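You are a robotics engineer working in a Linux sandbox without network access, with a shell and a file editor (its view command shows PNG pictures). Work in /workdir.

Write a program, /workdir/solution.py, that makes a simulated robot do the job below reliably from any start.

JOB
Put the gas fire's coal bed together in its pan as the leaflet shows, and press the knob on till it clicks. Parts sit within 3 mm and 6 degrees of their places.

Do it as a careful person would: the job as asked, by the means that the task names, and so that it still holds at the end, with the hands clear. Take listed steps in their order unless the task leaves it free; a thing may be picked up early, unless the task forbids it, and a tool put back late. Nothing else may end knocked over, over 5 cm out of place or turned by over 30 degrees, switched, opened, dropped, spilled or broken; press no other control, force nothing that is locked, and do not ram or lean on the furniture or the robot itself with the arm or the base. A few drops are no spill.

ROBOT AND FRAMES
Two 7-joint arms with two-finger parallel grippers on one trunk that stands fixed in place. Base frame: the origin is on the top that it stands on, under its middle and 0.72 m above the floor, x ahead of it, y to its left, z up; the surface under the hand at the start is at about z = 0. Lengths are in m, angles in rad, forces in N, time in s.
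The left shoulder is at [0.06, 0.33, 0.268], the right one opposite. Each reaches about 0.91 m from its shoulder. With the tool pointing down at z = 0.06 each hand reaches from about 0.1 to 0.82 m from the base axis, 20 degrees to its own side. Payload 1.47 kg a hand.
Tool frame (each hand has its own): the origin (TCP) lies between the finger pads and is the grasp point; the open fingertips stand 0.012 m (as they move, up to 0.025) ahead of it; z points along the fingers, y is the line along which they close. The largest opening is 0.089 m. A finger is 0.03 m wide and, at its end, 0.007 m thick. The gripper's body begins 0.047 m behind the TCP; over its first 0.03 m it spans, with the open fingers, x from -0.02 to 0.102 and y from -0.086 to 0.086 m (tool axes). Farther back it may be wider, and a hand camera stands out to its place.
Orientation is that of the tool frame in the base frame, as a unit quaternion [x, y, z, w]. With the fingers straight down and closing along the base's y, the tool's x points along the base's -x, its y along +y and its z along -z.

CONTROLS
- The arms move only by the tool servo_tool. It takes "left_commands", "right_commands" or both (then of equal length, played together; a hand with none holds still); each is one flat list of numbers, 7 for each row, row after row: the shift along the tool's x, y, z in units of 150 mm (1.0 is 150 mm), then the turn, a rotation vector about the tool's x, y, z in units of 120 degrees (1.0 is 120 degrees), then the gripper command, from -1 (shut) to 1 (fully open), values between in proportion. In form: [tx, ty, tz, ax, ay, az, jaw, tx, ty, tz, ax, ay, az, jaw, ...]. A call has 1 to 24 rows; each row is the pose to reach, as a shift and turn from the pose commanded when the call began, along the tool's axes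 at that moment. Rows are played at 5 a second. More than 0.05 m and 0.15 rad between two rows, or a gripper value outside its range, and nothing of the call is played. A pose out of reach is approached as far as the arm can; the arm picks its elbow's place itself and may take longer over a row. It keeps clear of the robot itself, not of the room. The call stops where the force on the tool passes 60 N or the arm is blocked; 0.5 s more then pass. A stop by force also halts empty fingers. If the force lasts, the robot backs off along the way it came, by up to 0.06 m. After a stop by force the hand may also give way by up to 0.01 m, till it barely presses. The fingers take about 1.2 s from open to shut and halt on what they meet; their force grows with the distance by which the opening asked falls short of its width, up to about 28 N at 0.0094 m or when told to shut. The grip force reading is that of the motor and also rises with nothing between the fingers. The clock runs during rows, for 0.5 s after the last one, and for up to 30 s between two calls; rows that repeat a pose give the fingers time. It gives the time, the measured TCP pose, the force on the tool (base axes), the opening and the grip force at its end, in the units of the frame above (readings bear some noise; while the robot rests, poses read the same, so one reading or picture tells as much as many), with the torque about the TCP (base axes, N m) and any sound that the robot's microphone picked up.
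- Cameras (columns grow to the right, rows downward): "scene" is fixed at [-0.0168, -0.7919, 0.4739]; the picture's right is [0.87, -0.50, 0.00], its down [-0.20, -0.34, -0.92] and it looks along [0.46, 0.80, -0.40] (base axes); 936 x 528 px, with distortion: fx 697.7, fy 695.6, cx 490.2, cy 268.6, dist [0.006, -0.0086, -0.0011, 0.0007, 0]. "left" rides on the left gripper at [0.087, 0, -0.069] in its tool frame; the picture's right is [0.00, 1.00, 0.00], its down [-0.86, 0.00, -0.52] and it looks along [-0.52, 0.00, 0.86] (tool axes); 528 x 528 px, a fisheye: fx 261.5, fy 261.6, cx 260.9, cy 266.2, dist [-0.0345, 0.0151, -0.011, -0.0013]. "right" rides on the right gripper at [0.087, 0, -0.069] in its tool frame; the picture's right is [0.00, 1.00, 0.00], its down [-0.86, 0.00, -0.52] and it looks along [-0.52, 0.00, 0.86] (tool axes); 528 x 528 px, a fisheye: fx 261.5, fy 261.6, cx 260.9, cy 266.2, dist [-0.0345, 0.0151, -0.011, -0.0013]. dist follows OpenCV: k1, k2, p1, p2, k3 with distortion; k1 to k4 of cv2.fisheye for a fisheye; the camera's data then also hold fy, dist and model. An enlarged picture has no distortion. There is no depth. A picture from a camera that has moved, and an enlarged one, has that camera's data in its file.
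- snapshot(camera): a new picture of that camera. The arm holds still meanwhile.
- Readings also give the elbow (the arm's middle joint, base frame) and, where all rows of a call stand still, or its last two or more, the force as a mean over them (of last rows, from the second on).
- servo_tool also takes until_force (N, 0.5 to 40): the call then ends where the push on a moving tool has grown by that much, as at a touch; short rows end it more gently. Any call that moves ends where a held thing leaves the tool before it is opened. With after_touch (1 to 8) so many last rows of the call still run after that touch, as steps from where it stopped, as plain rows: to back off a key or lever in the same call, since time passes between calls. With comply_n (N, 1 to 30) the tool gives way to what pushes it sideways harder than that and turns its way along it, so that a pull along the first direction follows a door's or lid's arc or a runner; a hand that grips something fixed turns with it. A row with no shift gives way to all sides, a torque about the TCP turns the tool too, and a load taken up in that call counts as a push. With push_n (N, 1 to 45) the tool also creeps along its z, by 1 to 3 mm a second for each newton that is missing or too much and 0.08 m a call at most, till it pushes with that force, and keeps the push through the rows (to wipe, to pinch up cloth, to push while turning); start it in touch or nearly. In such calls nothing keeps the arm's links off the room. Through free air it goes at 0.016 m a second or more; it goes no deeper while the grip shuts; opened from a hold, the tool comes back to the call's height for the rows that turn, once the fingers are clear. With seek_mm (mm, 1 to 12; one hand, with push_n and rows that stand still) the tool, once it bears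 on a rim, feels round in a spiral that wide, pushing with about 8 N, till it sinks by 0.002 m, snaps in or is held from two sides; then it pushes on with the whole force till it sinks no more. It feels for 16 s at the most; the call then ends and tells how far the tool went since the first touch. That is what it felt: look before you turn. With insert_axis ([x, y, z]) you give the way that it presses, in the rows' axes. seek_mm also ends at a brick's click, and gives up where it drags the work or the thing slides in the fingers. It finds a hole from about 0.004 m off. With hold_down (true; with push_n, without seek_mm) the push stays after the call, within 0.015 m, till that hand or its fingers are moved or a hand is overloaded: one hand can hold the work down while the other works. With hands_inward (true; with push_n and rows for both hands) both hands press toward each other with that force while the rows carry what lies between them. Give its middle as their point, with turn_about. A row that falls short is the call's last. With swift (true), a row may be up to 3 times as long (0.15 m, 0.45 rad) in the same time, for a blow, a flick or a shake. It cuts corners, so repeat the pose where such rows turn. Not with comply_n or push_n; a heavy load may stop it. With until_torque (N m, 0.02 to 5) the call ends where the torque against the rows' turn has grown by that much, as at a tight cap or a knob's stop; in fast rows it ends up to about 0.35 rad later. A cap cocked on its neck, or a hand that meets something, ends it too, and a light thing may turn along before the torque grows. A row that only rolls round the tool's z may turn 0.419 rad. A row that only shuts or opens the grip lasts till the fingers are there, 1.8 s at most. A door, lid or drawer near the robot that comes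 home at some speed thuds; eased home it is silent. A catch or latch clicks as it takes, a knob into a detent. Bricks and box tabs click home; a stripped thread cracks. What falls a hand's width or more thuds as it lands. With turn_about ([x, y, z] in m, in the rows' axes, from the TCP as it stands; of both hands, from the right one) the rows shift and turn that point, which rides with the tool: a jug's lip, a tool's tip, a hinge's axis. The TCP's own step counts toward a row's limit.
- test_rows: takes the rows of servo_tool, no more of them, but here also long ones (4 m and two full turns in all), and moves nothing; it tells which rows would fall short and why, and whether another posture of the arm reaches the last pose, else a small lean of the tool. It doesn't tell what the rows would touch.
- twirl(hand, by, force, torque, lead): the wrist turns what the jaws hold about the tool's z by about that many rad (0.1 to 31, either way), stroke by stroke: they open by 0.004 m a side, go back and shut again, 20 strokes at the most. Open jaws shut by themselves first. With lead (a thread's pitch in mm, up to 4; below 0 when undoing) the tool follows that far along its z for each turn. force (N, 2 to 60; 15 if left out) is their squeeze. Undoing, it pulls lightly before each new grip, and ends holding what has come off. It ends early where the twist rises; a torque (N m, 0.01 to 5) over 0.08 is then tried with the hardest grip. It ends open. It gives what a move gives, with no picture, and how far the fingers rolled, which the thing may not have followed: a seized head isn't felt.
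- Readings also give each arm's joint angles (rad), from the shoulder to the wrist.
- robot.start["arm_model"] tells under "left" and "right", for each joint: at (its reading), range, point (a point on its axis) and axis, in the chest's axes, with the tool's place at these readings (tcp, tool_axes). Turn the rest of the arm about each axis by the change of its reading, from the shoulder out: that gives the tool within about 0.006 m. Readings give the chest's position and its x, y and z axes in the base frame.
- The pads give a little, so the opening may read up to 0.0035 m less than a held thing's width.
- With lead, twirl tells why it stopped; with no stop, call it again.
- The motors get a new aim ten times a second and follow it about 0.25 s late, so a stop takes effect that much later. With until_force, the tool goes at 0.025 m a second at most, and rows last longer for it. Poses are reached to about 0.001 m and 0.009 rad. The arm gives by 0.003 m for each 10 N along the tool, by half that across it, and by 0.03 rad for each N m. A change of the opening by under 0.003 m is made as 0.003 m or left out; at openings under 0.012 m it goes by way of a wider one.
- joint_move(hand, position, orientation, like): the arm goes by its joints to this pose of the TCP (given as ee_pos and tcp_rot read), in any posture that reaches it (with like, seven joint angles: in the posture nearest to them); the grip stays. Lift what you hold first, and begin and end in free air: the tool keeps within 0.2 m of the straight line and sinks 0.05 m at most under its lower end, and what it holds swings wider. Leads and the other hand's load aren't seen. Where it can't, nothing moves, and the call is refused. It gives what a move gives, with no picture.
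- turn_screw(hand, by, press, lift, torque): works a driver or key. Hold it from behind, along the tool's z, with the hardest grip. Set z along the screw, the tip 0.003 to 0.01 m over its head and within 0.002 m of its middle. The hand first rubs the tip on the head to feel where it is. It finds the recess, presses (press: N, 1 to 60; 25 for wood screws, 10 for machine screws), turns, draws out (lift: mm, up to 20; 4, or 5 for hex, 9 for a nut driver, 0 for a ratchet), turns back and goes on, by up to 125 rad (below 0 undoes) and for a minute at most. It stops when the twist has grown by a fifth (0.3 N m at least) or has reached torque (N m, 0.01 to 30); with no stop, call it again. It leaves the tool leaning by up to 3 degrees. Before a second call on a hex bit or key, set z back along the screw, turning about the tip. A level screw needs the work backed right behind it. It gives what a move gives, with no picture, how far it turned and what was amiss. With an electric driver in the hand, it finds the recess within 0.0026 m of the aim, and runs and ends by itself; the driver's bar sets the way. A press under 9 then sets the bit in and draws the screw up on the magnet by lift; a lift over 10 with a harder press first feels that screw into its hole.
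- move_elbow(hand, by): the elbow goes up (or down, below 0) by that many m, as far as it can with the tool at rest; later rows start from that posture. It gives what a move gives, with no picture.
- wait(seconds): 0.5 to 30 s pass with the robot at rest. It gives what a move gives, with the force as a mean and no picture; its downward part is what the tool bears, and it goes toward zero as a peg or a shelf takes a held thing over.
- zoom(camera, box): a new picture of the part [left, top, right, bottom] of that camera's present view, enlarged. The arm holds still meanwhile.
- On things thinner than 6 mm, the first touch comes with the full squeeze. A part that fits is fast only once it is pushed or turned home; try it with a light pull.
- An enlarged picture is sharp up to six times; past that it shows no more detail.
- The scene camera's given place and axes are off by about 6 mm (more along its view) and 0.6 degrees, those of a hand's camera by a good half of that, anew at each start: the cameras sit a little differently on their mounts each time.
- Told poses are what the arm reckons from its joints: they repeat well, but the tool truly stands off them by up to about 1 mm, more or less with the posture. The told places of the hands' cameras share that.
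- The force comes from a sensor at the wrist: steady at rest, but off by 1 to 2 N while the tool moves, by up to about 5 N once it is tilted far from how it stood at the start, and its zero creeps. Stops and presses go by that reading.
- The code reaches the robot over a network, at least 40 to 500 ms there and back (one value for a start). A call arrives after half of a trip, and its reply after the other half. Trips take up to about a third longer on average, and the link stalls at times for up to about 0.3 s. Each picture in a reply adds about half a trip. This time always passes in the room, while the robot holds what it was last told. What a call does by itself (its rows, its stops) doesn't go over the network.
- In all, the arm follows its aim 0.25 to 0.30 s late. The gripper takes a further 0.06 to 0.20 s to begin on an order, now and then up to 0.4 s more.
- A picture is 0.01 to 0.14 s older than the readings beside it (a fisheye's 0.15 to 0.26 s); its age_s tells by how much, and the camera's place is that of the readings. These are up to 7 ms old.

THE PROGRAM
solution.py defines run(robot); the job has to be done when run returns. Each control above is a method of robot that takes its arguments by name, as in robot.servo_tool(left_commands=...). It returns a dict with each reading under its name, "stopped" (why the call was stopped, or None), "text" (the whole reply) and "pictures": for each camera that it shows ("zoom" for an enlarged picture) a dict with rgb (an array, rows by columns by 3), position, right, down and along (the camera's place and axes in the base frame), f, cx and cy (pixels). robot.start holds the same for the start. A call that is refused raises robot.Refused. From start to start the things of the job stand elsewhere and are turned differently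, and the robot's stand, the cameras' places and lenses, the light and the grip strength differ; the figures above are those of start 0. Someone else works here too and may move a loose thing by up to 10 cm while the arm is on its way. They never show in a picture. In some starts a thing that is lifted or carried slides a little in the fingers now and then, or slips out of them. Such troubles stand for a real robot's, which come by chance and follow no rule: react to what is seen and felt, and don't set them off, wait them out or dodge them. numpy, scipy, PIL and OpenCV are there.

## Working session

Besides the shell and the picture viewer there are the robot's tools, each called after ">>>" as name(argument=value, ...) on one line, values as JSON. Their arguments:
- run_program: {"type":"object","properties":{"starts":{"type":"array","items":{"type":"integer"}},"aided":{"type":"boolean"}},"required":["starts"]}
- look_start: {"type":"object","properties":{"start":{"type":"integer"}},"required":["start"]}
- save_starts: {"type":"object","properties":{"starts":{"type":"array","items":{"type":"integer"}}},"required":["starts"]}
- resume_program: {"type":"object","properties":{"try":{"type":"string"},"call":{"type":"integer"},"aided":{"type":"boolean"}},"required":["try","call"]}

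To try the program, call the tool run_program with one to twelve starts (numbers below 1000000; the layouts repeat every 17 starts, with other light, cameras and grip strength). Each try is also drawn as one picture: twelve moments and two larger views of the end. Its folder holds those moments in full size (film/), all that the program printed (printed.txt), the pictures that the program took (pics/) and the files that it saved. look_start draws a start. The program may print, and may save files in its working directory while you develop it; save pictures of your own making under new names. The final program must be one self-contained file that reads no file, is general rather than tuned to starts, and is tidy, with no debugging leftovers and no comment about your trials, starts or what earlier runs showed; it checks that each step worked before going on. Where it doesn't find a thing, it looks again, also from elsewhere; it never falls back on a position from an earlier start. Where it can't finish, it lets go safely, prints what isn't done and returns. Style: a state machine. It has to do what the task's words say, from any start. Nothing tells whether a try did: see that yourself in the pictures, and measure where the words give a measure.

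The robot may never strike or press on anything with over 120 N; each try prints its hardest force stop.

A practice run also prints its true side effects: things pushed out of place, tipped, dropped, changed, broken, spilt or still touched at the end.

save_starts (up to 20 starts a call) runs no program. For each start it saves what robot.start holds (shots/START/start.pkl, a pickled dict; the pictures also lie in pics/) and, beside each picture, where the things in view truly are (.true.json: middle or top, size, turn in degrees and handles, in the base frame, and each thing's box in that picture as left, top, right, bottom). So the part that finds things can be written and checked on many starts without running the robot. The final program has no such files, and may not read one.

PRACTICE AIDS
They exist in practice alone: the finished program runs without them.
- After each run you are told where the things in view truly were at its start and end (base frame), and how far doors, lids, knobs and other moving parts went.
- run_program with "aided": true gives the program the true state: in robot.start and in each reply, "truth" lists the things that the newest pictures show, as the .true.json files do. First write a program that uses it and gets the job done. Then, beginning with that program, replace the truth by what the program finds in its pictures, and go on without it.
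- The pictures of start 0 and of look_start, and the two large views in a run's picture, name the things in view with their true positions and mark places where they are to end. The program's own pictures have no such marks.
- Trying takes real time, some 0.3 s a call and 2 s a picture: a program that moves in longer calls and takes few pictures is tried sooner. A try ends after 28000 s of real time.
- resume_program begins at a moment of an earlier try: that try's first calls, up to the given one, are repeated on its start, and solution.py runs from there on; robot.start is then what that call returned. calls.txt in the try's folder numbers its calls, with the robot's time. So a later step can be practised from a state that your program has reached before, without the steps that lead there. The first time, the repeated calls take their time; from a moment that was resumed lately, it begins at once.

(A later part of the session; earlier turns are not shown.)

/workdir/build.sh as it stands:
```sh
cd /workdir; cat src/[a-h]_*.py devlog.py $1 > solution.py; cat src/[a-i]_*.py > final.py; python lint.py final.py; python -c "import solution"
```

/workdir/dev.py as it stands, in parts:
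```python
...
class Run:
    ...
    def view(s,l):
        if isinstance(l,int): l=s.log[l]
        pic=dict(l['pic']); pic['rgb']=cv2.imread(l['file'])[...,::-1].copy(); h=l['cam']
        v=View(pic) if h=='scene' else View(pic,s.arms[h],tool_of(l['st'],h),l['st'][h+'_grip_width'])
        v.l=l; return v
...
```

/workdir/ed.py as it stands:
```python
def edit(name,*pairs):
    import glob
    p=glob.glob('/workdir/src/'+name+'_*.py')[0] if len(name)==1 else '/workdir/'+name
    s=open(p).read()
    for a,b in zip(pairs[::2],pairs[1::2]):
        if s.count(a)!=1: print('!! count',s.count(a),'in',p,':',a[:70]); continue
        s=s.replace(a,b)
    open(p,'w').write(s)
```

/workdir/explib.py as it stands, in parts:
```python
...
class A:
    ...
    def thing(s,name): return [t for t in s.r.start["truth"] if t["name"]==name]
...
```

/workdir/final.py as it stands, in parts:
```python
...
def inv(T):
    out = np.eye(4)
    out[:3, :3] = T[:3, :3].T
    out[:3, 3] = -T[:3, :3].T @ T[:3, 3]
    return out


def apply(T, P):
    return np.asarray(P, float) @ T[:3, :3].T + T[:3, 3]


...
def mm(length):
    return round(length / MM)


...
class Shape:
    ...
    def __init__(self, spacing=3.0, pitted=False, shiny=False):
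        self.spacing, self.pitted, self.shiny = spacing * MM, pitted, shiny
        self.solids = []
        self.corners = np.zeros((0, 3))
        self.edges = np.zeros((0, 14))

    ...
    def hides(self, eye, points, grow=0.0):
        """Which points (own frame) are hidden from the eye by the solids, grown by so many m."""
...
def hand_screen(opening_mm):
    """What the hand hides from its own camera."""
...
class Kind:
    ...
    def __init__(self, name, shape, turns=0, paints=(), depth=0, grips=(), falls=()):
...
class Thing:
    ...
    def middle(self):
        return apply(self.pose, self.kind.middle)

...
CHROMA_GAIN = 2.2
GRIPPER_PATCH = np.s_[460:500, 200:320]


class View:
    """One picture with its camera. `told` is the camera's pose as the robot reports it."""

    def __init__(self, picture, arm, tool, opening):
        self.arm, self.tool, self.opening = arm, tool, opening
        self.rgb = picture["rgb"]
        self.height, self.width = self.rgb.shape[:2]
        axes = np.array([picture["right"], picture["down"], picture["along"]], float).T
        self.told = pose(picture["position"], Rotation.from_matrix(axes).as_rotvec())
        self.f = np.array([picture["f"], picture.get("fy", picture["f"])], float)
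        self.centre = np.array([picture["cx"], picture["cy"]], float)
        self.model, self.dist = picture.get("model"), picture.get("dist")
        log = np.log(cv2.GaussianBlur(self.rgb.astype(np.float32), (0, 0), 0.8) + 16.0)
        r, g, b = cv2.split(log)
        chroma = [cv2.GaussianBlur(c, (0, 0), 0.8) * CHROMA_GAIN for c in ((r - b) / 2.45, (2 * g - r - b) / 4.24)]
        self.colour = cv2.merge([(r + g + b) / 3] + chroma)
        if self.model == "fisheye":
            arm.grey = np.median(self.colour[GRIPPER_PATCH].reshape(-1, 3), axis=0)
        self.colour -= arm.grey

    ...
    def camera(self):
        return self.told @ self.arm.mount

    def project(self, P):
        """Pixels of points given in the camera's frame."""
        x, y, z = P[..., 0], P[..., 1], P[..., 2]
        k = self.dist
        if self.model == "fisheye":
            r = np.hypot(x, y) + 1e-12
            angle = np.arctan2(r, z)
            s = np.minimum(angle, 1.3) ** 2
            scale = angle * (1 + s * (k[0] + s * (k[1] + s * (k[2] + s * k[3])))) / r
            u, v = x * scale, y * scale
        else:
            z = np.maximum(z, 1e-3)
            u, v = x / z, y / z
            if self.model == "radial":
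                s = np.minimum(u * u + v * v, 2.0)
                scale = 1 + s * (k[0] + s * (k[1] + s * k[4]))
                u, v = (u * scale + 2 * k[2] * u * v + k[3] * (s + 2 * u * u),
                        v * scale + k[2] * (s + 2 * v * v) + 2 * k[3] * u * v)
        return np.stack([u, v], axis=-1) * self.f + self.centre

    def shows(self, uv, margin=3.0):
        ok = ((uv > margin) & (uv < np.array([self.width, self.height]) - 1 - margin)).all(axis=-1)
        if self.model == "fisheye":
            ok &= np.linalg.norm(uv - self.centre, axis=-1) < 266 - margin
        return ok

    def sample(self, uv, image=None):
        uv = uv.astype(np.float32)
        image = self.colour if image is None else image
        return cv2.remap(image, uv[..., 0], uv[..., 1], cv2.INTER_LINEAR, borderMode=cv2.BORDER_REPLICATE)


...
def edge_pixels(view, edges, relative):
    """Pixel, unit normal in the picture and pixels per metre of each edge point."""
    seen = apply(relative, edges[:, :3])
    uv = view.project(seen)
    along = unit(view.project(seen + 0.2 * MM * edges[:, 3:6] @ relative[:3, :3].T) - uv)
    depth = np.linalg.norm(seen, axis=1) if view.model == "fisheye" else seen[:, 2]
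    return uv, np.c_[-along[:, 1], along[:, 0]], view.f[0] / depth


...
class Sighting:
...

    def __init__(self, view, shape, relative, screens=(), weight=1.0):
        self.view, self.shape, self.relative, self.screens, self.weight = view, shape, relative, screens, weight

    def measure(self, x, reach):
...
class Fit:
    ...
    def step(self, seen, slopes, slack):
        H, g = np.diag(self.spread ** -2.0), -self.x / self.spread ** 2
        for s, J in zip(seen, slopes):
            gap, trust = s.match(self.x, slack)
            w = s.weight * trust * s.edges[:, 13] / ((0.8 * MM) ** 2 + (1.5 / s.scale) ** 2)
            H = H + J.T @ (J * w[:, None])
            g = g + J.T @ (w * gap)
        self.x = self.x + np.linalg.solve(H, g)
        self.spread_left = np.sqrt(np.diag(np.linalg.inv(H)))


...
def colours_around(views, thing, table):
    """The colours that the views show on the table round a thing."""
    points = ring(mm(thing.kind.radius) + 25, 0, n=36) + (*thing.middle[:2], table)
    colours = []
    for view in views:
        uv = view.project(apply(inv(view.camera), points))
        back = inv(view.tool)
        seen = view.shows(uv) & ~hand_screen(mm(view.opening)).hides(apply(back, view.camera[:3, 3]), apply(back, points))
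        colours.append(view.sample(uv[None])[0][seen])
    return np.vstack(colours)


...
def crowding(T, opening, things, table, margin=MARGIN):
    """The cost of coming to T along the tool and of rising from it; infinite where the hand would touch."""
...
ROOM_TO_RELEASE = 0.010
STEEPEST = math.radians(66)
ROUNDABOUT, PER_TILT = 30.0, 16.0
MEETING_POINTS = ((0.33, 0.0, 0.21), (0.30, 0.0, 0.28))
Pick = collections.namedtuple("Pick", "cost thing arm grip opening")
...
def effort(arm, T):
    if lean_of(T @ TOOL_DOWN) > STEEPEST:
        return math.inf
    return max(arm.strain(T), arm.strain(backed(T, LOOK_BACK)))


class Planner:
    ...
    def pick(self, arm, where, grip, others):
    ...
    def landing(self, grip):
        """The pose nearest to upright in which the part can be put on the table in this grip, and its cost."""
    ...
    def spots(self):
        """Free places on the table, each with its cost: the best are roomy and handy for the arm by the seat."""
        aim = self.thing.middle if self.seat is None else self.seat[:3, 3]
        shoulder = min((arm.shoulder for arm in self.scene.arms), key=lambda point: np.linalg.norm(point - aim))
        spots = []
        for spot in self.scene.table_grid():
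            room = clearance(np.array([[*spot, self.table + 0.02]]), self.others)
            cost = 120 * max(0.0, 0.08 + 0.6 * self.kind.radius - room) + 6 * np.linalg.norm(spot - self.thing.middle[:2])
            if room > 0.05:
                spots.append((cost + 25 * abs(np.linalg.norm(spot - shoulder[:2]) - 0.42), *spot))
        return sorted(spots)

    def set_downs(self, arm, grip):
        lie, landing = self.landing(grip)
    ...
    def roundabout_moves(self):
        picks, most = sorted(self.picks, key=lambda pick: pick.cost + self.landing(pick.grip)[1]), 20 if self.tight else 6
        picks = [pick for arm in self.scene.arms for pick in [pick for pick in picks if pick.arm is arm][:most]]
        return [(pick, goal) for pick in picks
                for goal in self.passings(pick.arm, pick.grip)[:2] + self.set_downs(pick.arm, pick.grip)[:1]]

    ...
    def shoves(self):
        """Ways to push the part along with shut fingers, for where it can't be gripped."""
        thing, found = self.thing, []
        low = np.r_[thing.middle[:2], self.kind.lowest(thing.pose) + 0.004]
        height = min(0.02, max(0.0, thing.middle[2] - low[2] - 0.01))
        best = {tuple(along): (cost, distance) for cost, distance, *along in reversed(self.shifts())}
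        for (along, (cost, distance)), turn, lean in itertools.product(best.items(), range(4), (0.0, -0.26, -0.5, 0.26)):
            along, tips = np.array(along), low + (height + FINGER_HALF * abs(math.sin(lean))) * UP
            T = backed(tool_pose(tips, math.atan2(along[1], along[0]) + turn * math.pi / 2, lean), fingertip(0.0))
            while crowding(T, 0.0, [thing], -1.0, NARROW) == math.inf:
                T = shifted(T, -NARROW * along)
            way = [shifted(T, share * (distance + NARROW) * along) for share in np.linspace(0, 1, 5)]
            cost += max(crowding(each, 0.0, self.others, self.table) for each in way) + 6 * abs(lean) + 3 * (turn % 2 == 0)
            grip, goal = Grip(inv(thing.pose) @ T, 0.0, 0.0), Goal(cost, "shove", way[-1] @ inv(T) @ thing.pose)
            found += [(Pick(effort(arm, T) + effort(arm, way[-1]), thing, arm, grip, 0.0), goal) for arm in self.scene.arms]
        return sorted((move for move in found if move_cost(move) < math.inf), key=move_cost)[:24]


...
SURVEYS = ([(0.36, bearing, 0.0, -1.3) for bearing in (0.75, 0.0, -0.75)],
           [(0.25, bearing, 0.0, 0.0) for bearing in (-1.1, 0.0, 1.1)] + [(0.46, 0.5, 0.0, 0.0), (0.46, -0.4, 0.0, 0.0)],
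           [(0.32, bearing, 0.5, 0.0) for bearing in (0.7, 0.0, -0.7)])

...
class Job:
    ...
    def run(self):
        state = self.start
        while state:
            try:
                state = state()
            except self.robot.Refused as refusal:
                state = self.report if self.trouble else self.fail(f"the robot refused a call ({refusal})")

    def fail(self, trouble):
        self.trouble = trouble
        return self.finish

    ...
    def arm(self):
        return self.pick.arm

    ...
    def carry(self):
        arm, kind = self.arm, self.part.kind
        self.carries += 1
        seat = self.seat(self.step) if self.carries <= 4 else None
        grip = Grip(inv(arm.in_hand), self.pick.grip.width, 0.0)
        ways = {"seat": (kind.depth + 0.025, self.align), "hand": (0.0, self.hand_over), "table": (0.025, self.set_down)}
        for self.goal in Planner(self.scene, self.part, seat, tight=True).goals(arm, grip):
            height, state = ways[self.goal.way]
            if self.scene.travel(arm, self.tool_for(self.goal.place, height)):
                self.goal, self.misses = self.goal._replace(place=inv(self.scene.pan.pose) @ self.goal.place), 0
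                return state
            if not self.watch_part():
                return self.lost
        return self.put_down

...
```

```bash
cd /workdir && cp -r src src_v5 && python - <<'EOF'
from ed import edit
edit('c',
'''    """One picture with its camera. `told` is the camera's pose as the robot reports it."""
''','''    """One picture of a hand's fisheye camera. `told` is the camera's pose as the robot reports it."""
''',
'''        self.rgb = picture["rgb"]
        self.height, self.width = self.rgb.shape[:2]
''','''        self.size = np.array(picture["rgb"].shape[1::-1])
''',
'''        self.f = np.array([picture["f"], picture.get("fy", picture["f"])], float)
''','''        self.f, self.dist = np.array([picture["f"], picture["fy"]], float), picture["dist"]
''',
'''        self.model, self.dist = picture.get("model"), picture.get("dist")
        log = np.log(cv2.GaussianBlur(self.rgb.astype(np.float32), (0, 0), 0.8) + 16.0)
''','''        log = np.log(cv2.GaussianBlur(picture["rgb"].astype(np.float32), (0, 0), 0.8) + 16.0)
''',
'''        if self.model == "fisheye":
            arm.grey = np.median(self.colour[GRIPPER_PATCH].reshape(-1, 3), axis=0)
''','''        arm.grey = np.median(self.colour[GRIPPER_PATCH].reshape(-1, 3), axis=0)
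''',
'''        x, y, z = P[..., 0], P[..., 1], P[..., 2]
        k = self.dist
        if self.model == "fisheye":
            r = np.hypot(x, y) + 1e-12
            angle = np.arctan2(r, z)
            s = np.minimum(angle, 1.3) ** 2
            scale = angle * (1 + s * (k[0] + s * (k[1] + s * (k[2] + s * k[3])))) / r
            u, v = x * scale, y * scale
        else:
            z = np.maximum(z, 1e-3)
            u, v = x / z, y / z
            if self.model == "radial":
                s = np.minimum(u * u + v * v, 2.0)
                scale = 1 + s * (k[0] + s * (k[1] + s * k[4]))
                u, v = (u * scale + 2 * k[2] * u * v + k[3] * (s + 2 * u * u),
                        v * scale + k[2] * (s + 2 * v * v) + 2 * k[3] * u * v)
        return np.stack([u, v], axis=-1) * self.f + self.centre
''','''        x, y, k = P[..., 0], P[..., 1], self.dist
        r = np.hypot(x, y) + 1e-12
        angle = np.arctan2(r, P[..., 2])
        s = np.minimum(angle, 1.3) ** 2
        scale = angle * (1 + s * (k[0] + s * (k[1] + s * (k[2] + s * k[3])))) / r
        return np.stack([x * scale, y * scale], axis=-1) * self.f + self.centre
''',
'''        ok = ((uv > margin) & (uv < np.array([self.width, self.height]) - 1 - margin)).all(axis=-1)
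        if self.model == "fisheye":
            ok &= np.linalg.norm(uv - self.centre, axis=-1) < 266 - margin
        return ok

    def sample(self, uv, image=None):
        uv = uv.astype(np.float32)
        image = self.colour if image is None else image
        return cv2.remap(image, uv[..., 0], uv[..., 1], cv2.INTER_LINEAR, borderMode=cv2.BORDER_REPLICATE)
''','''        in_frame = ((uv > margin) & (uv < self.size - 1 - margin)).all(axis=-1)
        return in_frame & (np.linalg.norm(uv - self.centre, axis=-1) < LENS_RADIUS - margin)

    def sample(self, uv):
        uv = uv.astype(np.float32)
        return cv2.remap(self.colour, uv[..., 0], uv[..., 1], cv2.INTER_LINEAR, borderMode=cv2.BORDER_REPLICATE)
''',
'''GRIPPER_PATCH = np.s_[460:500, 200:320]
''','''LENS_RADIUS, GRIPPER_PATCH = 266, np.s_[460:500, 200:320]
''',
'''    depth = np.linalg.norm(seen, axis=1) if view.model == "fisheye" else seen[:, 2]
    return uv, np.c_[-along[:, 1], along[:, 0]], view.f[0] / depth
''','''    return uv, np.c_[-along[:, 1], along[:, 0]], view.f[0] / np.linalg.norm(seen, axis=1)
''',
'''    def __init__(self, view, shape, relative, screens=(), weight=1.0):
        self.view, self.shape, self.relative, self.screens, self.weight = view, shape, relative, screens, weight
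''','''    def __init__(self, view, shape, relative, screens=()):
        self.view, self.shape, self.relative, self.screens = view, shape, relative, screens
''',
'''            w = s.weight * trust''','''            w = trust''',
'''        self.spread_left = np.sqrt(np.diag(np.linalg.inv(H)))
''','')
edit('d',
'''        back = inv(view.tool)
        seen = view.shows(uv) & ~hand_screen(mm(view.opening)).hides(apply(back, view.camera[:3, 3]), apply(back, points))
''','''        eye, in_tool = (apply(inv(view.tool), p) for p in (view.camera[:3, 3], points))
        seen = view.shows(uv) & ~hand_screen(mm(view.opening)).hides(eye, in_tool)
''')
edit('f',
'''            cost = 120 * max(0.0, 0.08 + 0.6 * self.kind.radius - room) + 6 * np.linalg.norm(spot - self.thing.middle[:2])
            if room > 0.05:
                spots.append((cost + 25 * abs(np.linalg.norm(spot - shoulder[:2]) - 0.42), *spot))
''','''            if room > 0.05:
                cramped = max(0.0, 0.08 + 0.6 * self.kind.radius - room)
                way, reach = np.linalg.norm(spot - [self.thing.middle[:2], shoulder[:2]], axis=1)
                spots.append((120 * cramped + 6 * way + 25 * abs(reach - 0.42), *spot))
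''',
'''        picks, most = sorted(self.picks, key=lambda pick: pick.cost + self.landing(pick.grip)[1]), 20 if self.tight else 6
''','''        most = 20 if self.tight else 6
        picks = sorted(self.picks, key=lambda pick: pick.cost + self.landing(pick.grip)[1])
''',
'''        for (along, (cost, distance)), turn, lean in itertools.product(best.items(), range(4), (0.0, -0.26, -0.5, 0.26)):
''','''        for (along, (cost, distance)), turn, lean in itertools.product(best.items(), range(4), SHOVING_LEANS):
''',
'''            cost += max(crowding(each, 0.0, self.others, self.table) for each in way) + 6 * abs(lean) + 3 * (turn % 2 == 0)
''','''            cost += max(crowding(each, 0.0, self.others, self.table) for each in way)
            cost += 6 * abs(lean) + 3 * (turn % 2 == 0)
''',
'''            found += [(Pick(effort(arm, T) + effort(arm, way[-1]), thing, arm, grip, 0.0), goal) for arm in self.scene.arms]
''','''            for arm in self.scene.arms:
                found.append((Pick(effort(arm, T) + effort(arm, way[-1]), thing, arm, grip, 0.0), goal))
''',
'''STEEPEST = math.radians(66)
''','''STEEPEST, SHOVING_LEANS = math.radians(66), (0.0, -0.26, -0.5, 0.26)
''')
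edit('g',
'''           [(0.25, bearing, 0.0, 0.0) for bearing in (-1.1, 0.0, 1.1)] + [(0.46, 0.5, 0.0, 0.0), (0.46, -0.4, 0.0, 0.0)],
''','''           [(*place, 0.0, 0.0) for place in ((0.25, -1.1), (0.25, 0.0), (0.25, 1.1), (0.46, 0.5), (0.46, -0.4))],
''')
edit('h',
'''        ways = {"seat": (kind.depth + 0.025, self.align), "hand": (0.0, self.hand_over), "table": (0.025, self.set_down)}
''','''        ways = {"seat": (kind.depth + 0.025, self.align), "table": (0.025, self.set_down),
                "hand": (0.0, self.hand_over)}
''',
'''            except self.robot.Refused as refusal:
                state = self.report if self.trouble else self.fail(f"the robot refused a call ({refusal})")
''','''            except (self.robot.Refused, ArithmeticError, LookupError, RuntimeError, ValueError, cv2.error) as error:
                state = self.report if self.trouble else self.fail(f"the state {state.__name__} broke off ({error})")
''')
EOF
grep -n "\.width\|\.height\|\.model\|\.rgb" src/*.py | grep -i "view\b\|view\." ; sh build.sh; python - <<'EOF'
import pickle,glob
L=pickle.load(open(sorted(glob.glob('/workdir/runs/037*'))[0]+'/log.pkl','rb'))
print(L[0]['pic'])
EOF
```

```text
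{'position': array([0.3961, 0.5299, 0.409 ]), 'right': array([-0.5252, -0.851 ,  0.003 ]), 'down': array([-0.7287,  0.4516,  0.5148]), 'along': array([-0.4394,  0.2681, -0.8573]), 'f': 261.5, 'cx': 260.9, 'cy': 266.2, 'fy': 261.6, 'dist': array([-0.0345,  0.0151, -0.011 , -0.0013]), 'model': 'fisheye', 'age_s': 0.21}
```

>>> run_program(starts=[180,181,182,183,184,185,186,187,188,189,190,191], aided=true)

```text
start 180: the program ran to its end; ended at 1010 s after 644 calls; force stops 0; side effects: none; picture: runs/041_start180/film.png
truly, at the start (base frame, m): burner pan middle [0.392, 0.279, 0.02], turned -91.0 degrees; burner plaque middle [0.413, 0.51, 0.004], turned -1.0 degrees; coal support middle [0.392, 0.611, 0.016], turned -13.0 degrees; moulded coal middle [0.54, 0.039, 0.012], turned -107.0 degrees; moulded coal middle [0.589, -0.067, 0.012], turned 11.0 degrees; moulded coal middle [0.497, -0.197, 0.012], turned 35.0 degrees; side cheek middle [0.246, -0.058, 0.049], turned -82.0 degrees; side cheek middle [0.254, -0.117, 0.049], turned -82.0 degrees; brass fret middle [0.386, -0.095, 0.035], turned -94.0 degrees; valve knob middle [0.173, 0.389, 0.002], turned 151.0 degrees; fret stand middle [0.386, -0.095, 0.002], turned -94.0 degrees; gas fire leaflet middle [0.623, 0.292, 0.123], turned -95.0 degrees; cheek rack middle [0.25, -0.088, 0.002], turned -82.0 degrees
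truly, at the end (base frame, m): burner pan middle [0.391, 0.279, 0.02], turned -91.0 degrees; burner plaque middle [0.373, 0.249, 0.028], turned -91.0 degrees; coal support middle [0.432, 0.248, 0.04], turned -91.0 degrees; moulded coal middle [0.432, 0.312, 0.078], turned -90.0 degrees; moulded coal middle [0.432, 0.249, 0.078], turned -91.0 degrees; moulded coal middle [0.431, 0.185, 0.078], turned -89.0 degrees; side cheek middle [0.408, 0.37, 0.059], turned -91.0 degrees; side cheek middle [0.405, 0.127, 0.059], turned -91.0 degrees; brass fret middle [0.325, 0.25, 0.045], turned -91.0 degrees; valve knob middle [0.348, 0.427, 0.046], turned 151.0 degrees; cedar slat middle [0.282, -0.605, 0.067], turned -95.0 degrees; cedar slat middle [0.327, -0.609, 0.067], turned -95.0 degrees; cedar slat middle [0.371, -0.613, 0.067], turned -95.0 degrees; cedar slat middle [0.416, -0.617, 0.067], turned -95.0 degrees; cedar slat middle [0.461, -0.621, 0.067], turned -95.0 degrees; slat rack middle [0.371, -0.613, 0.005], turned -95.0 degrees
The coal bed is laid and the knob has clicked on.

start 181: the program ran to its end; ended at 856 s after 566 calls; force stops 0; side effects: none; picture: runs/041_start181/film.png
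truly, at the start (base frame, m): burner pan middle [0.38, 0.182, 0.02], turned -87.0 degrees; burner plaque middle [0.297, 0.425, 0.004], turned -6.0 degrees; coal support middle [0.256, 0.527, 0.016], turned 1.0 degrees; moulded coal middle [0.48, -0.079, 0.012], turned -98.0 degrees; moulded coal middle [0.421, -0.147, 0.012], turned -10.0 degrees; moulded coal middle [0.505, -0.243, 0.012], turned 38.0 degrees; side cheek middle [0.089, -0.1, 0.049], turned -87.0 degrees; side cheek middle [0.092, -0.16, 0.049], turned -87.0 degrees; brass fret middle [0.346, -0.146, 0.035], turned -96.0 degrees; valve knob middle [0.235, 0.245, 0.002], turned 179.0 degrees; fret stand middle [0.346, -0.146, 0.002], turned -96.0 degrees; gas fire leaflet middle [0.619, 0.167, 0.124], turned -95.0 degrees; cheek rack middle [0.091, -0.13, 0.002], turned -87.0 degrees
truly, at the end (base frame, m): burner pan middle [0.38, 0.182, 0.02], turned -87.0 degrees; burner plaque middle [0.364, 0.151, 0.028], turned -87.0 degrees; coal support middle [0.423, 0.155, 0.04], turned -87.0 degrees; moulded coal middle [0.423, 0.154, 0.078], turned -87.0 degrees; moulded coal middle [0.42, 0.219, 0.078], turned -87.0 degrees; moulded coal middle [0.426, 0.091, 0.078], turned -86.0 degrees; side cheek middle [0.392, 0.274, 0.059], turned -87.0 degrees; side cheek middle [0.403, 0.031, 0.059], turned -87.0 degrees; brass fret middle [0.315, 0.149, 0.045], turned -87.0 degrees; valve knob middle [0.328, 0.328, 0.046], turned -32.0 degrees; cedar slat middle [0.211, -0.675, 0.068], turned -96.0 degrees; cedar slat middle [0.256, -0.68, 0.068], turned -96.0 degrees; cedar slat middle [0.301, -0.685, 0.068], turned -96.0 degrees; cedar slat middle [0.346, -0.69, 0.068], turned -96.0 degrees; cedar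 slat middle [0.39, -0.695, 0.068], turned -96.0 degrees; slat rack middle [0.301, -0.685, 0.005], turned -96.0 degrees
The coal bed is laid and the knob has clicked on.

start 182: the program ran to its end; ended at 946 s after 520 calls; force stops 0; side effects: none; picture: runs/041_start182/film.png
truly, at the start (base frame, m): burner pan middle [0.335, 0.28, 0.02], turned -99.0 degrees; burner plaque middle [0.248, 0.502, 0.004], turned 6.0 degrees; coal support middle [0.266, 0.573, 0.016], turned 1.0 degrees; moulded coal middle [0.473, 0.027, 0.012], turned -79.0 degrees; moulded coal middle [0.437, -0.044, 0.012], turned 9.0 degrees; moulded coal middle [0.482, -0.123, 0.012], turned 32.0 degrees; side cheek middle [0.122, -0.158, 0.049], turned -83.0 degrees; side cheek middle [0.129, -0.217, 0.049], turned -83.0 degrees; brass fret middle [0.358, -0.111, 0.035], turned -81.0 degrees; valve knob middle [0.103, 0.409, 0.002], turned 158.0 degrees; fret stand middle [0.358, -0.111, 0.002], turned -81.0 degrees; gas fire leaflet middle [0.571, 0.293, 0.123], turned -86.0 degrees
truly, at the end (base frame, m): burner pan middle [0.335, 0.28, 0.02], turned -99.0 degrees; burner plaque middle [0.314, 0.252, 0.028], turned -99.0 degrees; coal support middle [0.373, 0.244, 0.04], turned -99.0 degrees; moulded coal middle [0.382, 0.307, 0.078], turned -97.0 degrees; moulded coal middle [0.372, 0.243, 0.078], turned -97.0 degrees; moulded coal middle [0.363, 0.181, 0.078], turned -96.0 degrees; side cheek middle [0.366, 0.368, 0.059], turned -99.0 degrees; side cheek middle [0.328, 0.127, 0.059], turned -99.0 degrees; brass fret middle [0.266, 0.26, 0.045], turned -99.0 degrees; valve knob middle [0.314, 0.433, 0.046], turned 113.0 degrees; cedar slat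 middle [0.326, -0.615, 0.067], turned -86.0 degrees; cedar slat middle [0.371, -0.611, 0.067], turned -86.0 degrees; cedar slat middle [0.416, -0.608, 0.067], turned -86.0 degrees; cedar slat middle [0.461, -0.605, 0.067], turned -86.0 degrees; slat rack middle [0.416, -0.608, 0.005], turned -86.0 degrees; cedar slat middle [0.506, -0.601, 0.067], turned -86.0 degrees
The coal bed is laid and the knob has clicked on.

start 183: the program ran to its end; ended at 1116 s after 581 calls; force stops 0; side effects: none; picture: runs/041_start183/film.png
truly, at the start (base frame, m): burner pan middle [0.347, 0.287, 0.019], turned -85.0 degrees; burner plaque middle [0.258, 0.529, 0.003], turned 3.0 degrees; coal support middle [0.358, 0.668, 0.015], turned 5.0 degrees; moulded coal middle [0.545, 0.064, 0.011], turned -105.0 degrees; moulded coal middle [0.564, -0.014, 0.011], turned -30.0 degrees; moulded coal middle [0.537, -0.112, 0.011], turned 91.0 degrees; side cheek middle [0.15, -0.052, 0.048], turned -55.0 degrees; side cheek middle [0.184, -0.101, 0.048], turned -55.0 degrees; brass fret middle [0.412, -0.059, 0.035], turned -86.0 degrees; valve knob middle [0.155, 0.34, 0.001], turned -180.0 degrees; gas fire leaflet middle [0.576, 0.358, 0.123], turned -89.0 degrees; fret stand middle [0.412, -0.059, 0.001], turned -86.0 degrees; cheek rack middle [0.167, -0.077, 0.001], turned -55.0 degrees; short pine tree middle [0.444, 0.877, 0.066], turned -88.0 degrees
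truly, at the end (base frame, m): burner pan middle [0.347, 0.287, 0.019], turned -85.0 degrees; burner plaque middle [0.332, 0.255, 0.027], turned -85.0 degrees; coal support middle [0.391, 0.26, 0.039], turned -85.0 degrees; moulded coal middle [0.39, 0.261, 0.077], turned -84.0 degrees; moulded coal middle [0.385, 0.325, 0.077], turned -84.0 degrees; moulded coal middle [0.398, 0.196, 0.077], turned -80.0 degrees; side cheek middle [0.377, 0.137, 0.058], turned -84.0 degrees; side cheek middle [0.355, 0.38, 0.058], turned -85.0 degrees; brass fret middle [0.283, 0.251, 0.045], turned -85.0 degrees; valve knob middle [0.288, 0.43, 0.045], turned -116.0 degrees; cedar slat middle [0.356, -0.583, 0.067], turned -88.0 degrees; cedar slat middle [0.401, -0.581, 0.067], turned -88.0 degrees; cedar slat middle [0.446, -0.58, 0.067], turned -88.0 degrees; cedar slat middle [0.491, -0.578, 0.067], turned -88.0 degrees; slat rack middle [0.446, -0.58, 0.004], turned -88.0 degrees; cedar slat middle [0.536, -0.576, 0.067], turned -88.0 degrees
The coal bed is laid and the knob has clicked on.

start 184: the program ran to its end; ended at 874 s after 517 calls; force stops 0; side effects: none; picture: runs/041_start184/film.png
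truly, at the start (base frame, m): burner pan middle [0.426, 0.06, 0.028], turned -87.0 degrees; burner plaque middle [0.305, 0.298, 0.012], turned -10.0 degrees; coal support middle [0.278, 0.416, 0.024], turned -21.0 degrees; moulded coal middle [0.523, -0.199, 0.02], turned -96.0 degrees; moulded coal middle [0.469, -0.266, 0.02], turned -24.0 degrees; moulded coal middle [0.566, -0.329, 0.02], turned 48.0 degrees; side cheek middle [0.259, -0.352, 0.057], turned -101.0 degrees; side cheek middle [0.248, -0.411, 0.057], turned -101.0 degrees; brass fret middle [0.387, -0.271, 0.044], turned -95.0 degrees; valve knob middle [0.229, 0.164, 0.01], turned 153.0 degrees; fret stand middle [0.387, -0.271, 0.01], turned -95.0 degrees; cheek rack middle [0.253, -0.381, 0.01], turned -101.0 degrees; gas fire leaflet middle [0.646, 0.042, 0.132], turned -94.0 degrees
truly, at the end (base frame, m): burner pan middle [0.426, 0.06, 0.028], turned -87.0 degrees; burner plaque middle [0.41, 0.029, 0.036], turned -87.0 degrees; coal support middle [0.47, 0.033, 0.048], turned -87.0 degrees; moulded coal middle [0.474, -0.03, 0.086], turned -85.0 degrees; moulded coal middle [0.469, 0.032, 0.086], turned -87.0 degrees; moulded coal middle [0.467, 0.096, 0.086], turned -84.0 degrees; side cheek middle [0.437, 0.152, 0.067], turned -87.0 degrees; side cheek middle [0.45, -0.091, 0.067], turned -87.0 degrees; brass fret middle [0.361, 0.026, 0.054], turned -87.0 degrees; valve knob middle [0.373, 0.205, 0.054], turned -152.0 degrees; cedar slat middle [0.274, -0.803, 0.076], turned -94.0 degrees; verandah post middle [0.452, 0.658, 0.078], turned -94.0 degrees; cedar slat middle [0.319, -0.807, 0.076], turned -94.0 degrees; cedar slat middle [0.364, -0.81, 0.076], turned -94.0 degrees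; cheek rack middle [0.253, -0.381, 0.01], turned -101.0 degrees; cedar slat middle [0.409, -0.813, 0.076], turned -94.0 degrees
The coal bed is laid and the knob has clicked on.

start 185: the program ran to its end; ended at 884 s after 505 calls; force stops 0; side effects: none; picture: runs/041_start185/film.png
truly, at the start (base frame, m): burner pan middle [0.347, 0.107, 0.025], turned -91.0 degrees; burner plaque middle [0.283, 0.363, 0.009], turned 2.0 degrees; coal support middle [0.356, 0.472, 0.021], turned 3.0 degrees; moulded coal middle [0.478, -0.109, 0.017], turned -103.0 degrees; moulded coal middle [0.575, -0.159, 0.017], turned -49.0 degrees; moulded coal middle [0.473, -0.313, 0.017], turned 83.0 degrees; side cheek middle [0.313, -0.384, 0.054], turned -87.0 degrees; side cheek middle [0.316, -0.444, 0.054], turned -87.0 degrees; brass fret middle [0.359, -0.214, 0.041], turned -94.0 degrees; valve knob middle [0.212, 0.231, 0.007], turned -177.0 degrees; gas fire leaflet middle [0.608, 0.158, 0.129], turned -94.0 degrees; fret stand middle [0.359, -0.214, 0.007], turned -94.0 degrees; cheek rack middle [0.315, -0.414, 0.007], turned -87.0 degrees
truly, at the end (base frame, m): burner pan middle [0.347, 0.107, 0.025], turned -91.0 degrees; burner plaque middle [0.329, 0.077, 0.033], turned -91.0 degrees; coal support middle [0.389, 0.076, 0.045], turned -91.0 degrees; moulded coal middle [0.389, 0.077, 0.083], turned -90.0 degrees; moulded coal middle [0.389, 0.141, 0.083], turned -88.0 degrees; moulded coal middle [0.389, 0.012, 0.083], turned -91.0 degrees; side cheek middle [0.364, 0.198, 0.064], turned -91.0 degrees; side cheek middle [0.362, -0.045, 0.064], turned -91.0 degrees; brass fret middle [0.28, 0.078, 0.051], turned -91.0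 degrees; valve knob middle [0.303, 0.255, 0.051], turned -147.0 degrees; cedar slat middle [0.256, -0.775, 0.073], turned -93.0 degrees; cedar slat middle [0.301, -0.777, 0.073], turned -93.0 degrees; verandah post middle [0.41, 0.689, 0.075], turned -93.0 degrees; cedar slat middle [0.346, -0.78, 0.073], turned -93.0 degrees; cedar slat middle [0.391, -0.782, 0.073], turned -93.0 degrees; short pine tree middle [0.484, 0.67, 0.072], turned -93.0 degrees
The coal bed is laid and the knob has clicked on.

start 186: the program ran to its end; ended at 884 s after 466 calls; force stops 0; side effects: none; picture: runs/041_start186/film.png
truly, at the start (base frame, m): burner pan middle [0.38, 0.289, 0.02], turned -97.0 degrees; burner plaque middle [0.28, 0.535, 0.004], turned -4.0 degrees; coal support middle [0.304, 0.664, 0.016], turned 35.0 degrees; moulded coal middle [0.497, 0.058, 0.013], turned -83.0 degrees; moulded coal middle [0.501, -0.008, 0.013], turned 2.0 degrees; moulded coal middle [0.506, -0.098, 0.013], turned 81.0 degrees; side cheek middle [0.209, -0.028, 0.049], turned -120.0 degrees; side cheek middle [0.179, -0.08, 0.049], turned -120.0 degrees; brass fret middle [0.379, -0.07, 0.036], turned -90.0 degrees; valve knob middle [0.217, 0.306, 0.002], turned -140.0 degrees; gas fire leaflet middle [0.624, 0.332, 0.124], turned -90.0 degrees; fret stand middle [0.379, -0.07, 0.002], turned -90.0 degrees; cheek rack middle [0.194, -0.054, 0.002], turned -120.0 degrees
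truly, at the end (base frame, m): burner pan middle [0.38, 0.289, 0.02], turned -97.0 degrees; burner plaque middle [0.359, 0.261, 0.028], turned -97.0 degrees; coal support middle [0.418, 0.254, 0.04], turned -97.0 degrees; moulded coal middle [0.418, 0.255, 0.079], turned -95.0 degrees; moulded coal middle [0.425, 0.318, 0.079], turned -96.0 degrees; moulded coal middle [0.41, 0.19, 0.079], turned -97.0 degrees; side cheek middle [0.407, 0.378, 0.059], turned -97.0 degrees; side cheek middle [0.378, 0.135, 0.059], turned -97.0 degrees; brass fret middle [0.31, 0.267, 0.046], turned -97.0 degrees; valve knob middle [0.352, 0.441, 0.046], turned 0.0 degrees; cedar slat middle [0.323, -0.584, 0.068], turned -90.0 degrees; cedar slat middle [0.368, -0.584, 0.068], turned -90.0 degrees; cedar slat middle [0.413, -0.584, 0.068], turned -90.0 degrees; cedar slat middle [0.458, -0.584, 0.068], turned -90.0 degrees; slat rack middle [0.413, -0.584, 0.005], turned -90.0 degrees; cedar slat middle [0.503, -0.584, 0.068], turned -90.0 degrees
The coal bed is laid and the knob has clicked on.

start 187: the program ran to its end; ended at 865 s after 542 calls; force stops 0; side effects: none; picture: runs/041_start187/film.png
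truly, at the start (base frame, m): burner pan middle [0.352, 0.175, 0.029], turned -90.0 degrees; burner plaque middle [0.28, 0.391, 0.013], turned 5.0 degrees; coal support middle [0.326, 0.517, 0.025], turned 1.0 degrees; moulded coal middle [0.554, 0.003, 0.021], turned -82.0 degrees; moulded coal middle [0.515, -0.075, 0.021], turned 14.0 degrees; moulded coal middle [0.612, -0.206, 0.021], turned 86.0 degrees; side cheek middle [0.28, -0.318, 0.058], turned -66.0 degrees; side cheek middle [0.304, -0.373, 0.058], turned -66.0 degrees; brass fret middle [0.405, -0.153, 0.044], turned -83.0 degrees; valve knob middle [0.161, 0.267, 0.011], turned -156.0 degrees; gas fire leaflet middle [0.576, 0.269, 0.132], turned -81.0 degrees; fret stand middle [0.405, -0.153, 0.011], turned -83.0 degrees; cheek rack middle [0.292, -0.346, 0.011], turned -66.0 degrees
truly, at the end (base frame, m): burner pan middle [0.352, 0.175, 0.029], turned -90.0 degrees; burner plaque middle [0.334, 0.145, 0.037], turned -90.0 degrees; coal support middle [0.394, 0.145, 0.049], turned -90.0 degrees; moulded coal middle [0.394, 0.082, 0.087], turned -89.0 degrees; moulded coal middle [0.394, 0.146, 0.087], turned -90.0 degrees; moulded coal middle [0.396, 0.208, 0.087], turned -89.0 degrees; side cheek middle [0.369, 0.267, 0.068], turned -90.0 degrees; side cheek middle [0.367, 0.023, 0.068], turned -90.0 degrees; brass fret middle [0.286, 0.146, 0.054], turned -91.0 degrees; verandah post middle [0.282, 0.758, 0.079], turned -82.0 degrees; short pine tree middle [0.358, 0.753, 0.075], turned -82.0 degrees; cedar slat middle [0.4, -0.709, 0.076], turned -82.0 degrees; verandah post middle [0.272, 0.827, 0.079], turned -82.0 degrees; cedar slat middle [0.445, -0.703, 0.076], turned -82.0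 degrees; cedar slat middle [0.489, -0.698, 0.076], turned -82.0 degrees; sale sign middle [0.347, 0.837, 0.045], turned -82.0 degrees
The coal bed is laid and the knob has clicked on.

start 188: the program ran to its end; ended at 910 s after 578 calls; force stops 0; side effects: none; picture: runs/041_start188/film.png
truly, at the start (base frame, m): burner pan middle [0.394, 0.24, 0.021], turned -96.0 degrees; burner plaque middle [0.462, 0.489, 0.005], turned -4.0 degrees; coal support middle [0.416, 0.584, 0.017], turned -16.0 degrees; moulded coal middle [0.486, -0.014, 0.013], turned -101.0 degrees; moulded coal middle [0.464, -0.09, 0.013], turned -9.0 degrees; moulded coal middle [0.474, -0.184, 0.013], turned 65.0 degrees; side cheek middle [0.161, -0.084, 0.05], turned -122.0 degrees; side cheek middle [0.129, -0.135, 0.05], turned -122.0 degrees; brass fret middle [0.387, -0.089, 0.036], turned -100.0 degrees; valve knob middle [0.197, 0.348, 0.003], turned 150.0 degrees; fret stand middle [0.387, -0.089, 0.003], turned -100.0 degrees; gas fire leaflet middle [0.659, 0.131, 0.124], turned -100.0 degrees; short pine tree middle [0.604, 0.798, 0.067], turned -99.0 degrees; verandah post middle [0.532, 0.824, 0.071], turned -99.0 degrees; cheek rack middle [0.145, -0.11, 0.003], turned -122.0 degrees
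truly, at the end (base frame, m): burner pan middle [0.394, 0.24, 0.021], turned -96.0 degrees; burner plaque middle [0.373, 0.212, 0.029], turned -96.0 degrees; coal support middle [0.433, 0.206, 0.041], turned -96.0 degrees; moulded coal middle [0.432, 0.207, 0.079], turned -96.0 degrees; moulded coal middle [0.439, 0.269, 0.079], turned -95.0 degrees; moulded coal middle [0.427, 0.142, 0.079], turned -93.0 degrees; side cheek middle [0.419, 0.33, 0.06], turned -96.0 degrees; side cheek middle [0.395, 0.087, 0.06], turned -96.0 degrees; brass fret middle [0.326, 0.217, 0.046], turned -96.0 degrees; valve knob middle [0.364, 0.392, 0.047], turned 155.0 degrees; cedar slat middle [0.237, -0.618, 0.069], turned -99.0 degrees; cedar slat middle [0.282, -0.625, 0.069], turned -99.0 degrees; cedar slat middle [0.326, -0.632, 0.069], turned -99.0 degrees; cedar slat middle [0.371, -0.639, 0.069], turned -99.0 degrees; cedar slat middle [0.415, -0.645, 0.069], turned -99.0 degrees; slat rack middle [0.326, -0.632, 0.006], turned -99.0 degrees
The coal bed is laid and the knob has clicked on.

start 189: the program ran to its end; ended at 982 s after 602 calls; force stops 0; side effects: none; picture: runs/041_start189/film.png
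truly, at the start (base frame, m): burner pan middle [0.371, 0.121, 0.021], turned -81.0 degrees; burner plaque middle [0.297, 0.357, 0.005], turned 20.0 degrees; coal support middle [0.243, 0.451, 0.017], turned 13.0 degrees; moulded coal middle [0.552, -0.108, 0.013], turned -82.0 degrees; moulded coal middle [0.512, -0.193, 0.013], turned -4.0 degrees; moulded coal middle [0.57, -0.259, 0.013], turned 26.0 degrees; side cheek middle [0.25, -0.376, 0.05], turned -62.0 degrees; side cheek middle [0.278, -0.429, 0.05], turned -62.0 degrees; brass fret middle [0.429, -0.233, 0.036], turned -79.0 degrees; valve knob middle [0.198, 0.258, 0.003], turned -148.0 degrees; gas fire leaflet middle [0.591, 0.162, 0.124], turned -89.0 degrees; fret stand middle [0.429, -0.233, 0.003], turned -79.0 degrees; cheek rack middle [0.264, -0.403, 0.003], turned -62.0 degrees
truly, at the end (base frame, m): burner pan middle [0.371, 0.121, 0.021], turned -81.0 degrees; burner plaque middle [0.358, 0.089, 0.029], turned -81.0 degrees; coal support middle [0.418, 0.098, 0.041], turned -81.0 degrees; moulded coal middle [0.407, 0.161, 0.079], turned -79.0 degrees; moulded coal middle [0.417, 0.097, 0.079], turned -81.0 degrees; moulded coal middle [0.427, 0.035, 0.079], turned -79.0 degrees; side cheek middle [0.373, 0.215, 0.06], turned -81.0 degrees; side cheek middle [0.41, -0.026, 0.06], turned -81.0 degrees; brass fret middle [0.311, 0.081, 0.046], turned -81.0 degrees; valve knob middle [0.304, 0.26, 0.047], turned -83.0 degrees; verandah post middle [0.321, 0.711, 0.071], turned -83.0 degrees; short pine tree middle [0.397, 0.706, 0.067], turned -83.0 degrees; verandah post middle [0.312, 0.781, 0.071], turned -83.0 degrees; fretwork beam middle [0.247, 0.773, 0.022], turned -83.0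 degrees; cheek rack middle [0.264, -0.403, 0.003], turned -62.0 degrees; cedar slat middle [0.433, -0.756, 0.069], turned -83.0 degrees
The coal bed is laid and the knob has clicked on.

start 190: the program ran to its end; ended at 871 s after 475 calls; force stops 0; side effects: none; picture: runs/041_start190/film.png
truly, at the start (base frame, m): burner pan middle [0.336, 0.118, 0.024], turned -97.0 degrees; burner plaque middle [0.326, 0.341, 0.008], turned -7.0 degrees; coal support middle [0.216, 0.455, 0.02], turned 6.0 degrees; moulded coal middle [0.481, -0.138, 0.016], turned -84.0 degrees; moulded coal middle [0.501, -0.218, 0.016], turned -1.0 degrees; moulded coal middle [0.517, -0.32, 0.016], turned 34.0 degrees; side cheek middle [0.204, -0.36, 0.053], turned -113.0 degrees; side cheek middle [0.18, -0.415, 0.053], turned -113.0 degrees; brass fret middle [0.343, -0.238, 0.04], turned -100.0 degrees; valve knob middle [0.214, 0.267, 0.006], turned -169.0 degrees; fret stand middle [0.343, -0.238, 0.006], turned -100.0 degrees; gas fire leaflet middle [0.598, 0.126, 0.128], turned -89.0 degrees; cheek rack middle [0.192, -0.388, 0.006], turned -113.0 degrees
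truly, at the end (base frame, m): burner pan middle [0.336, 0.118, 0.024], turned -97.0 degrees; burner plaque middle [0.314, 0.091, 0.032], turned -97.0 degrees; coal support middle [0.373, 0.084, 0.044], turned -97.0 degrees; moulded coal middle [0.373, 0.083, 0.082], turned -97.0 degrees; moulded coal middle [0.38, 0.147, 0.082], turned -97.0 degrees; moulded coal middle [0.365, 0.021, 0.082], turned -95.0 degrees; side cheek middle [0.332, -0.034, 0.063], turned -97.0 degrees; side cheek middle [0.363, 0.207, 0.063], turned -97.0 degrees; brass fret middle [0.266, 0.097, 0.05], turned -97.0 degrees; valve knob middle [0.31, 0.271, 0.05], turned 119.0 degrees; cedar slat middle [0.217, -0.756, 0.072], turned -96.0 degrees; cedar slat middle [0.262, -0.76, 0.072], turned -96.0 degrees; cedar slat middle [0.306, -0.765, 0.072], turned -96.0 degrees; cedar slat middle [0.351, -0.769, 0.072], turned -96.0 degrees; verandah post middle [0.439, 0.699, 0.074], turned -96.0 degrees; cedar slat middle [0.396, -0.774, 0.072], turned -96.0 degrees
The coal bed is laid and the knob has clicked on.

start 191: the program ran to its end; ended at 780 s after 541 calls; force stops 0; side effects: none; picture: runs/041_start191/film.png
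truly, at the start (base frame, m): burner pan middle [0.441, 0.219, 0.025], turned -98.0 degrees; burner plaque middle [0.335, 0.487, 0.009], turned -11.0 degrees; coal support middle [0.449, 0.573, 0.021], turned -23.0 degrees; moulded coal middle [0.46, -0.018, 0.017], turned -100.0 degrees; moulded coal middle [0.455, -0.082, 0.017], turned -8.0 degrees; moulded coal middle [0.596, -0.106, 0.017], turned 44.0 degrees; side cheek middle [0.172, -0.07, 0.054], turned -84.0 degrees; side cheek middle [0.178, -0.13, 0.054], turned -84.0 degrees; brass fret middle [0.371, -0.113, 0.041], turned -98.0 degrees; valve knob middle [0.264, 0.323, 0.007], turned 137.0 degrees; fret stand middle [0.371, -0.113, 0.007], turned -98.0 degrees; gas fire leaflet middle [0.661, 0.227, 0.129], turned -97.0 degrees; cheek rack middle [0.175, -0.1, 0.007], turned -84.0 degrees
truly, at the end (base frame, m): burner pan middle [0.441, 0.219, 0.025], turned -98.0 degrees; burner plaque middle [0.419, 0.192, 0.033], turned -98.0 degrees; coal support middle [0.477, 0.184, 0.045], turned -99.0 degrees; moulded coal middle [0.488, 0.246, 0.083], turned -97.0 degrees; moulded coal middle [0.477, 0.184, 0.083], turned -99.0 degrees; moulded coal middle [0.467, 0.121, 0.083], turned -97.0 degrees; side cheek middle [0.47, 0.307, 0.064], turned -98.0 degrees; side cheek middle [0.434, 0.067, 0.064], turned -98.0 degrees; brass fret middle [0.371, 0.199, 0.051], turned -98.0 degrees; valve knob middle [0.418, 0.372, 0.051], turned 119.0 degrees; cedar slat middle [0.225, -0.643, 0.073], turned -99.0 degrees; cedar slat middle [0.269, -0.65, 0.073], turned -99.0 degrees; cedar slat middle [0.313, -0.657, 0.073], turned -99.0 degrees; cedar slat middle [0.358, -0.663, 0.073], turned -99.0 degrees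; cedar slat middle [0.402, -0.67, 0.073], turned -99.0 degrees; slat rack middle [0.313, -0.657, 0.01], turned -99.0 degrees
The coal bed is laid and the knob has clicked on.
```

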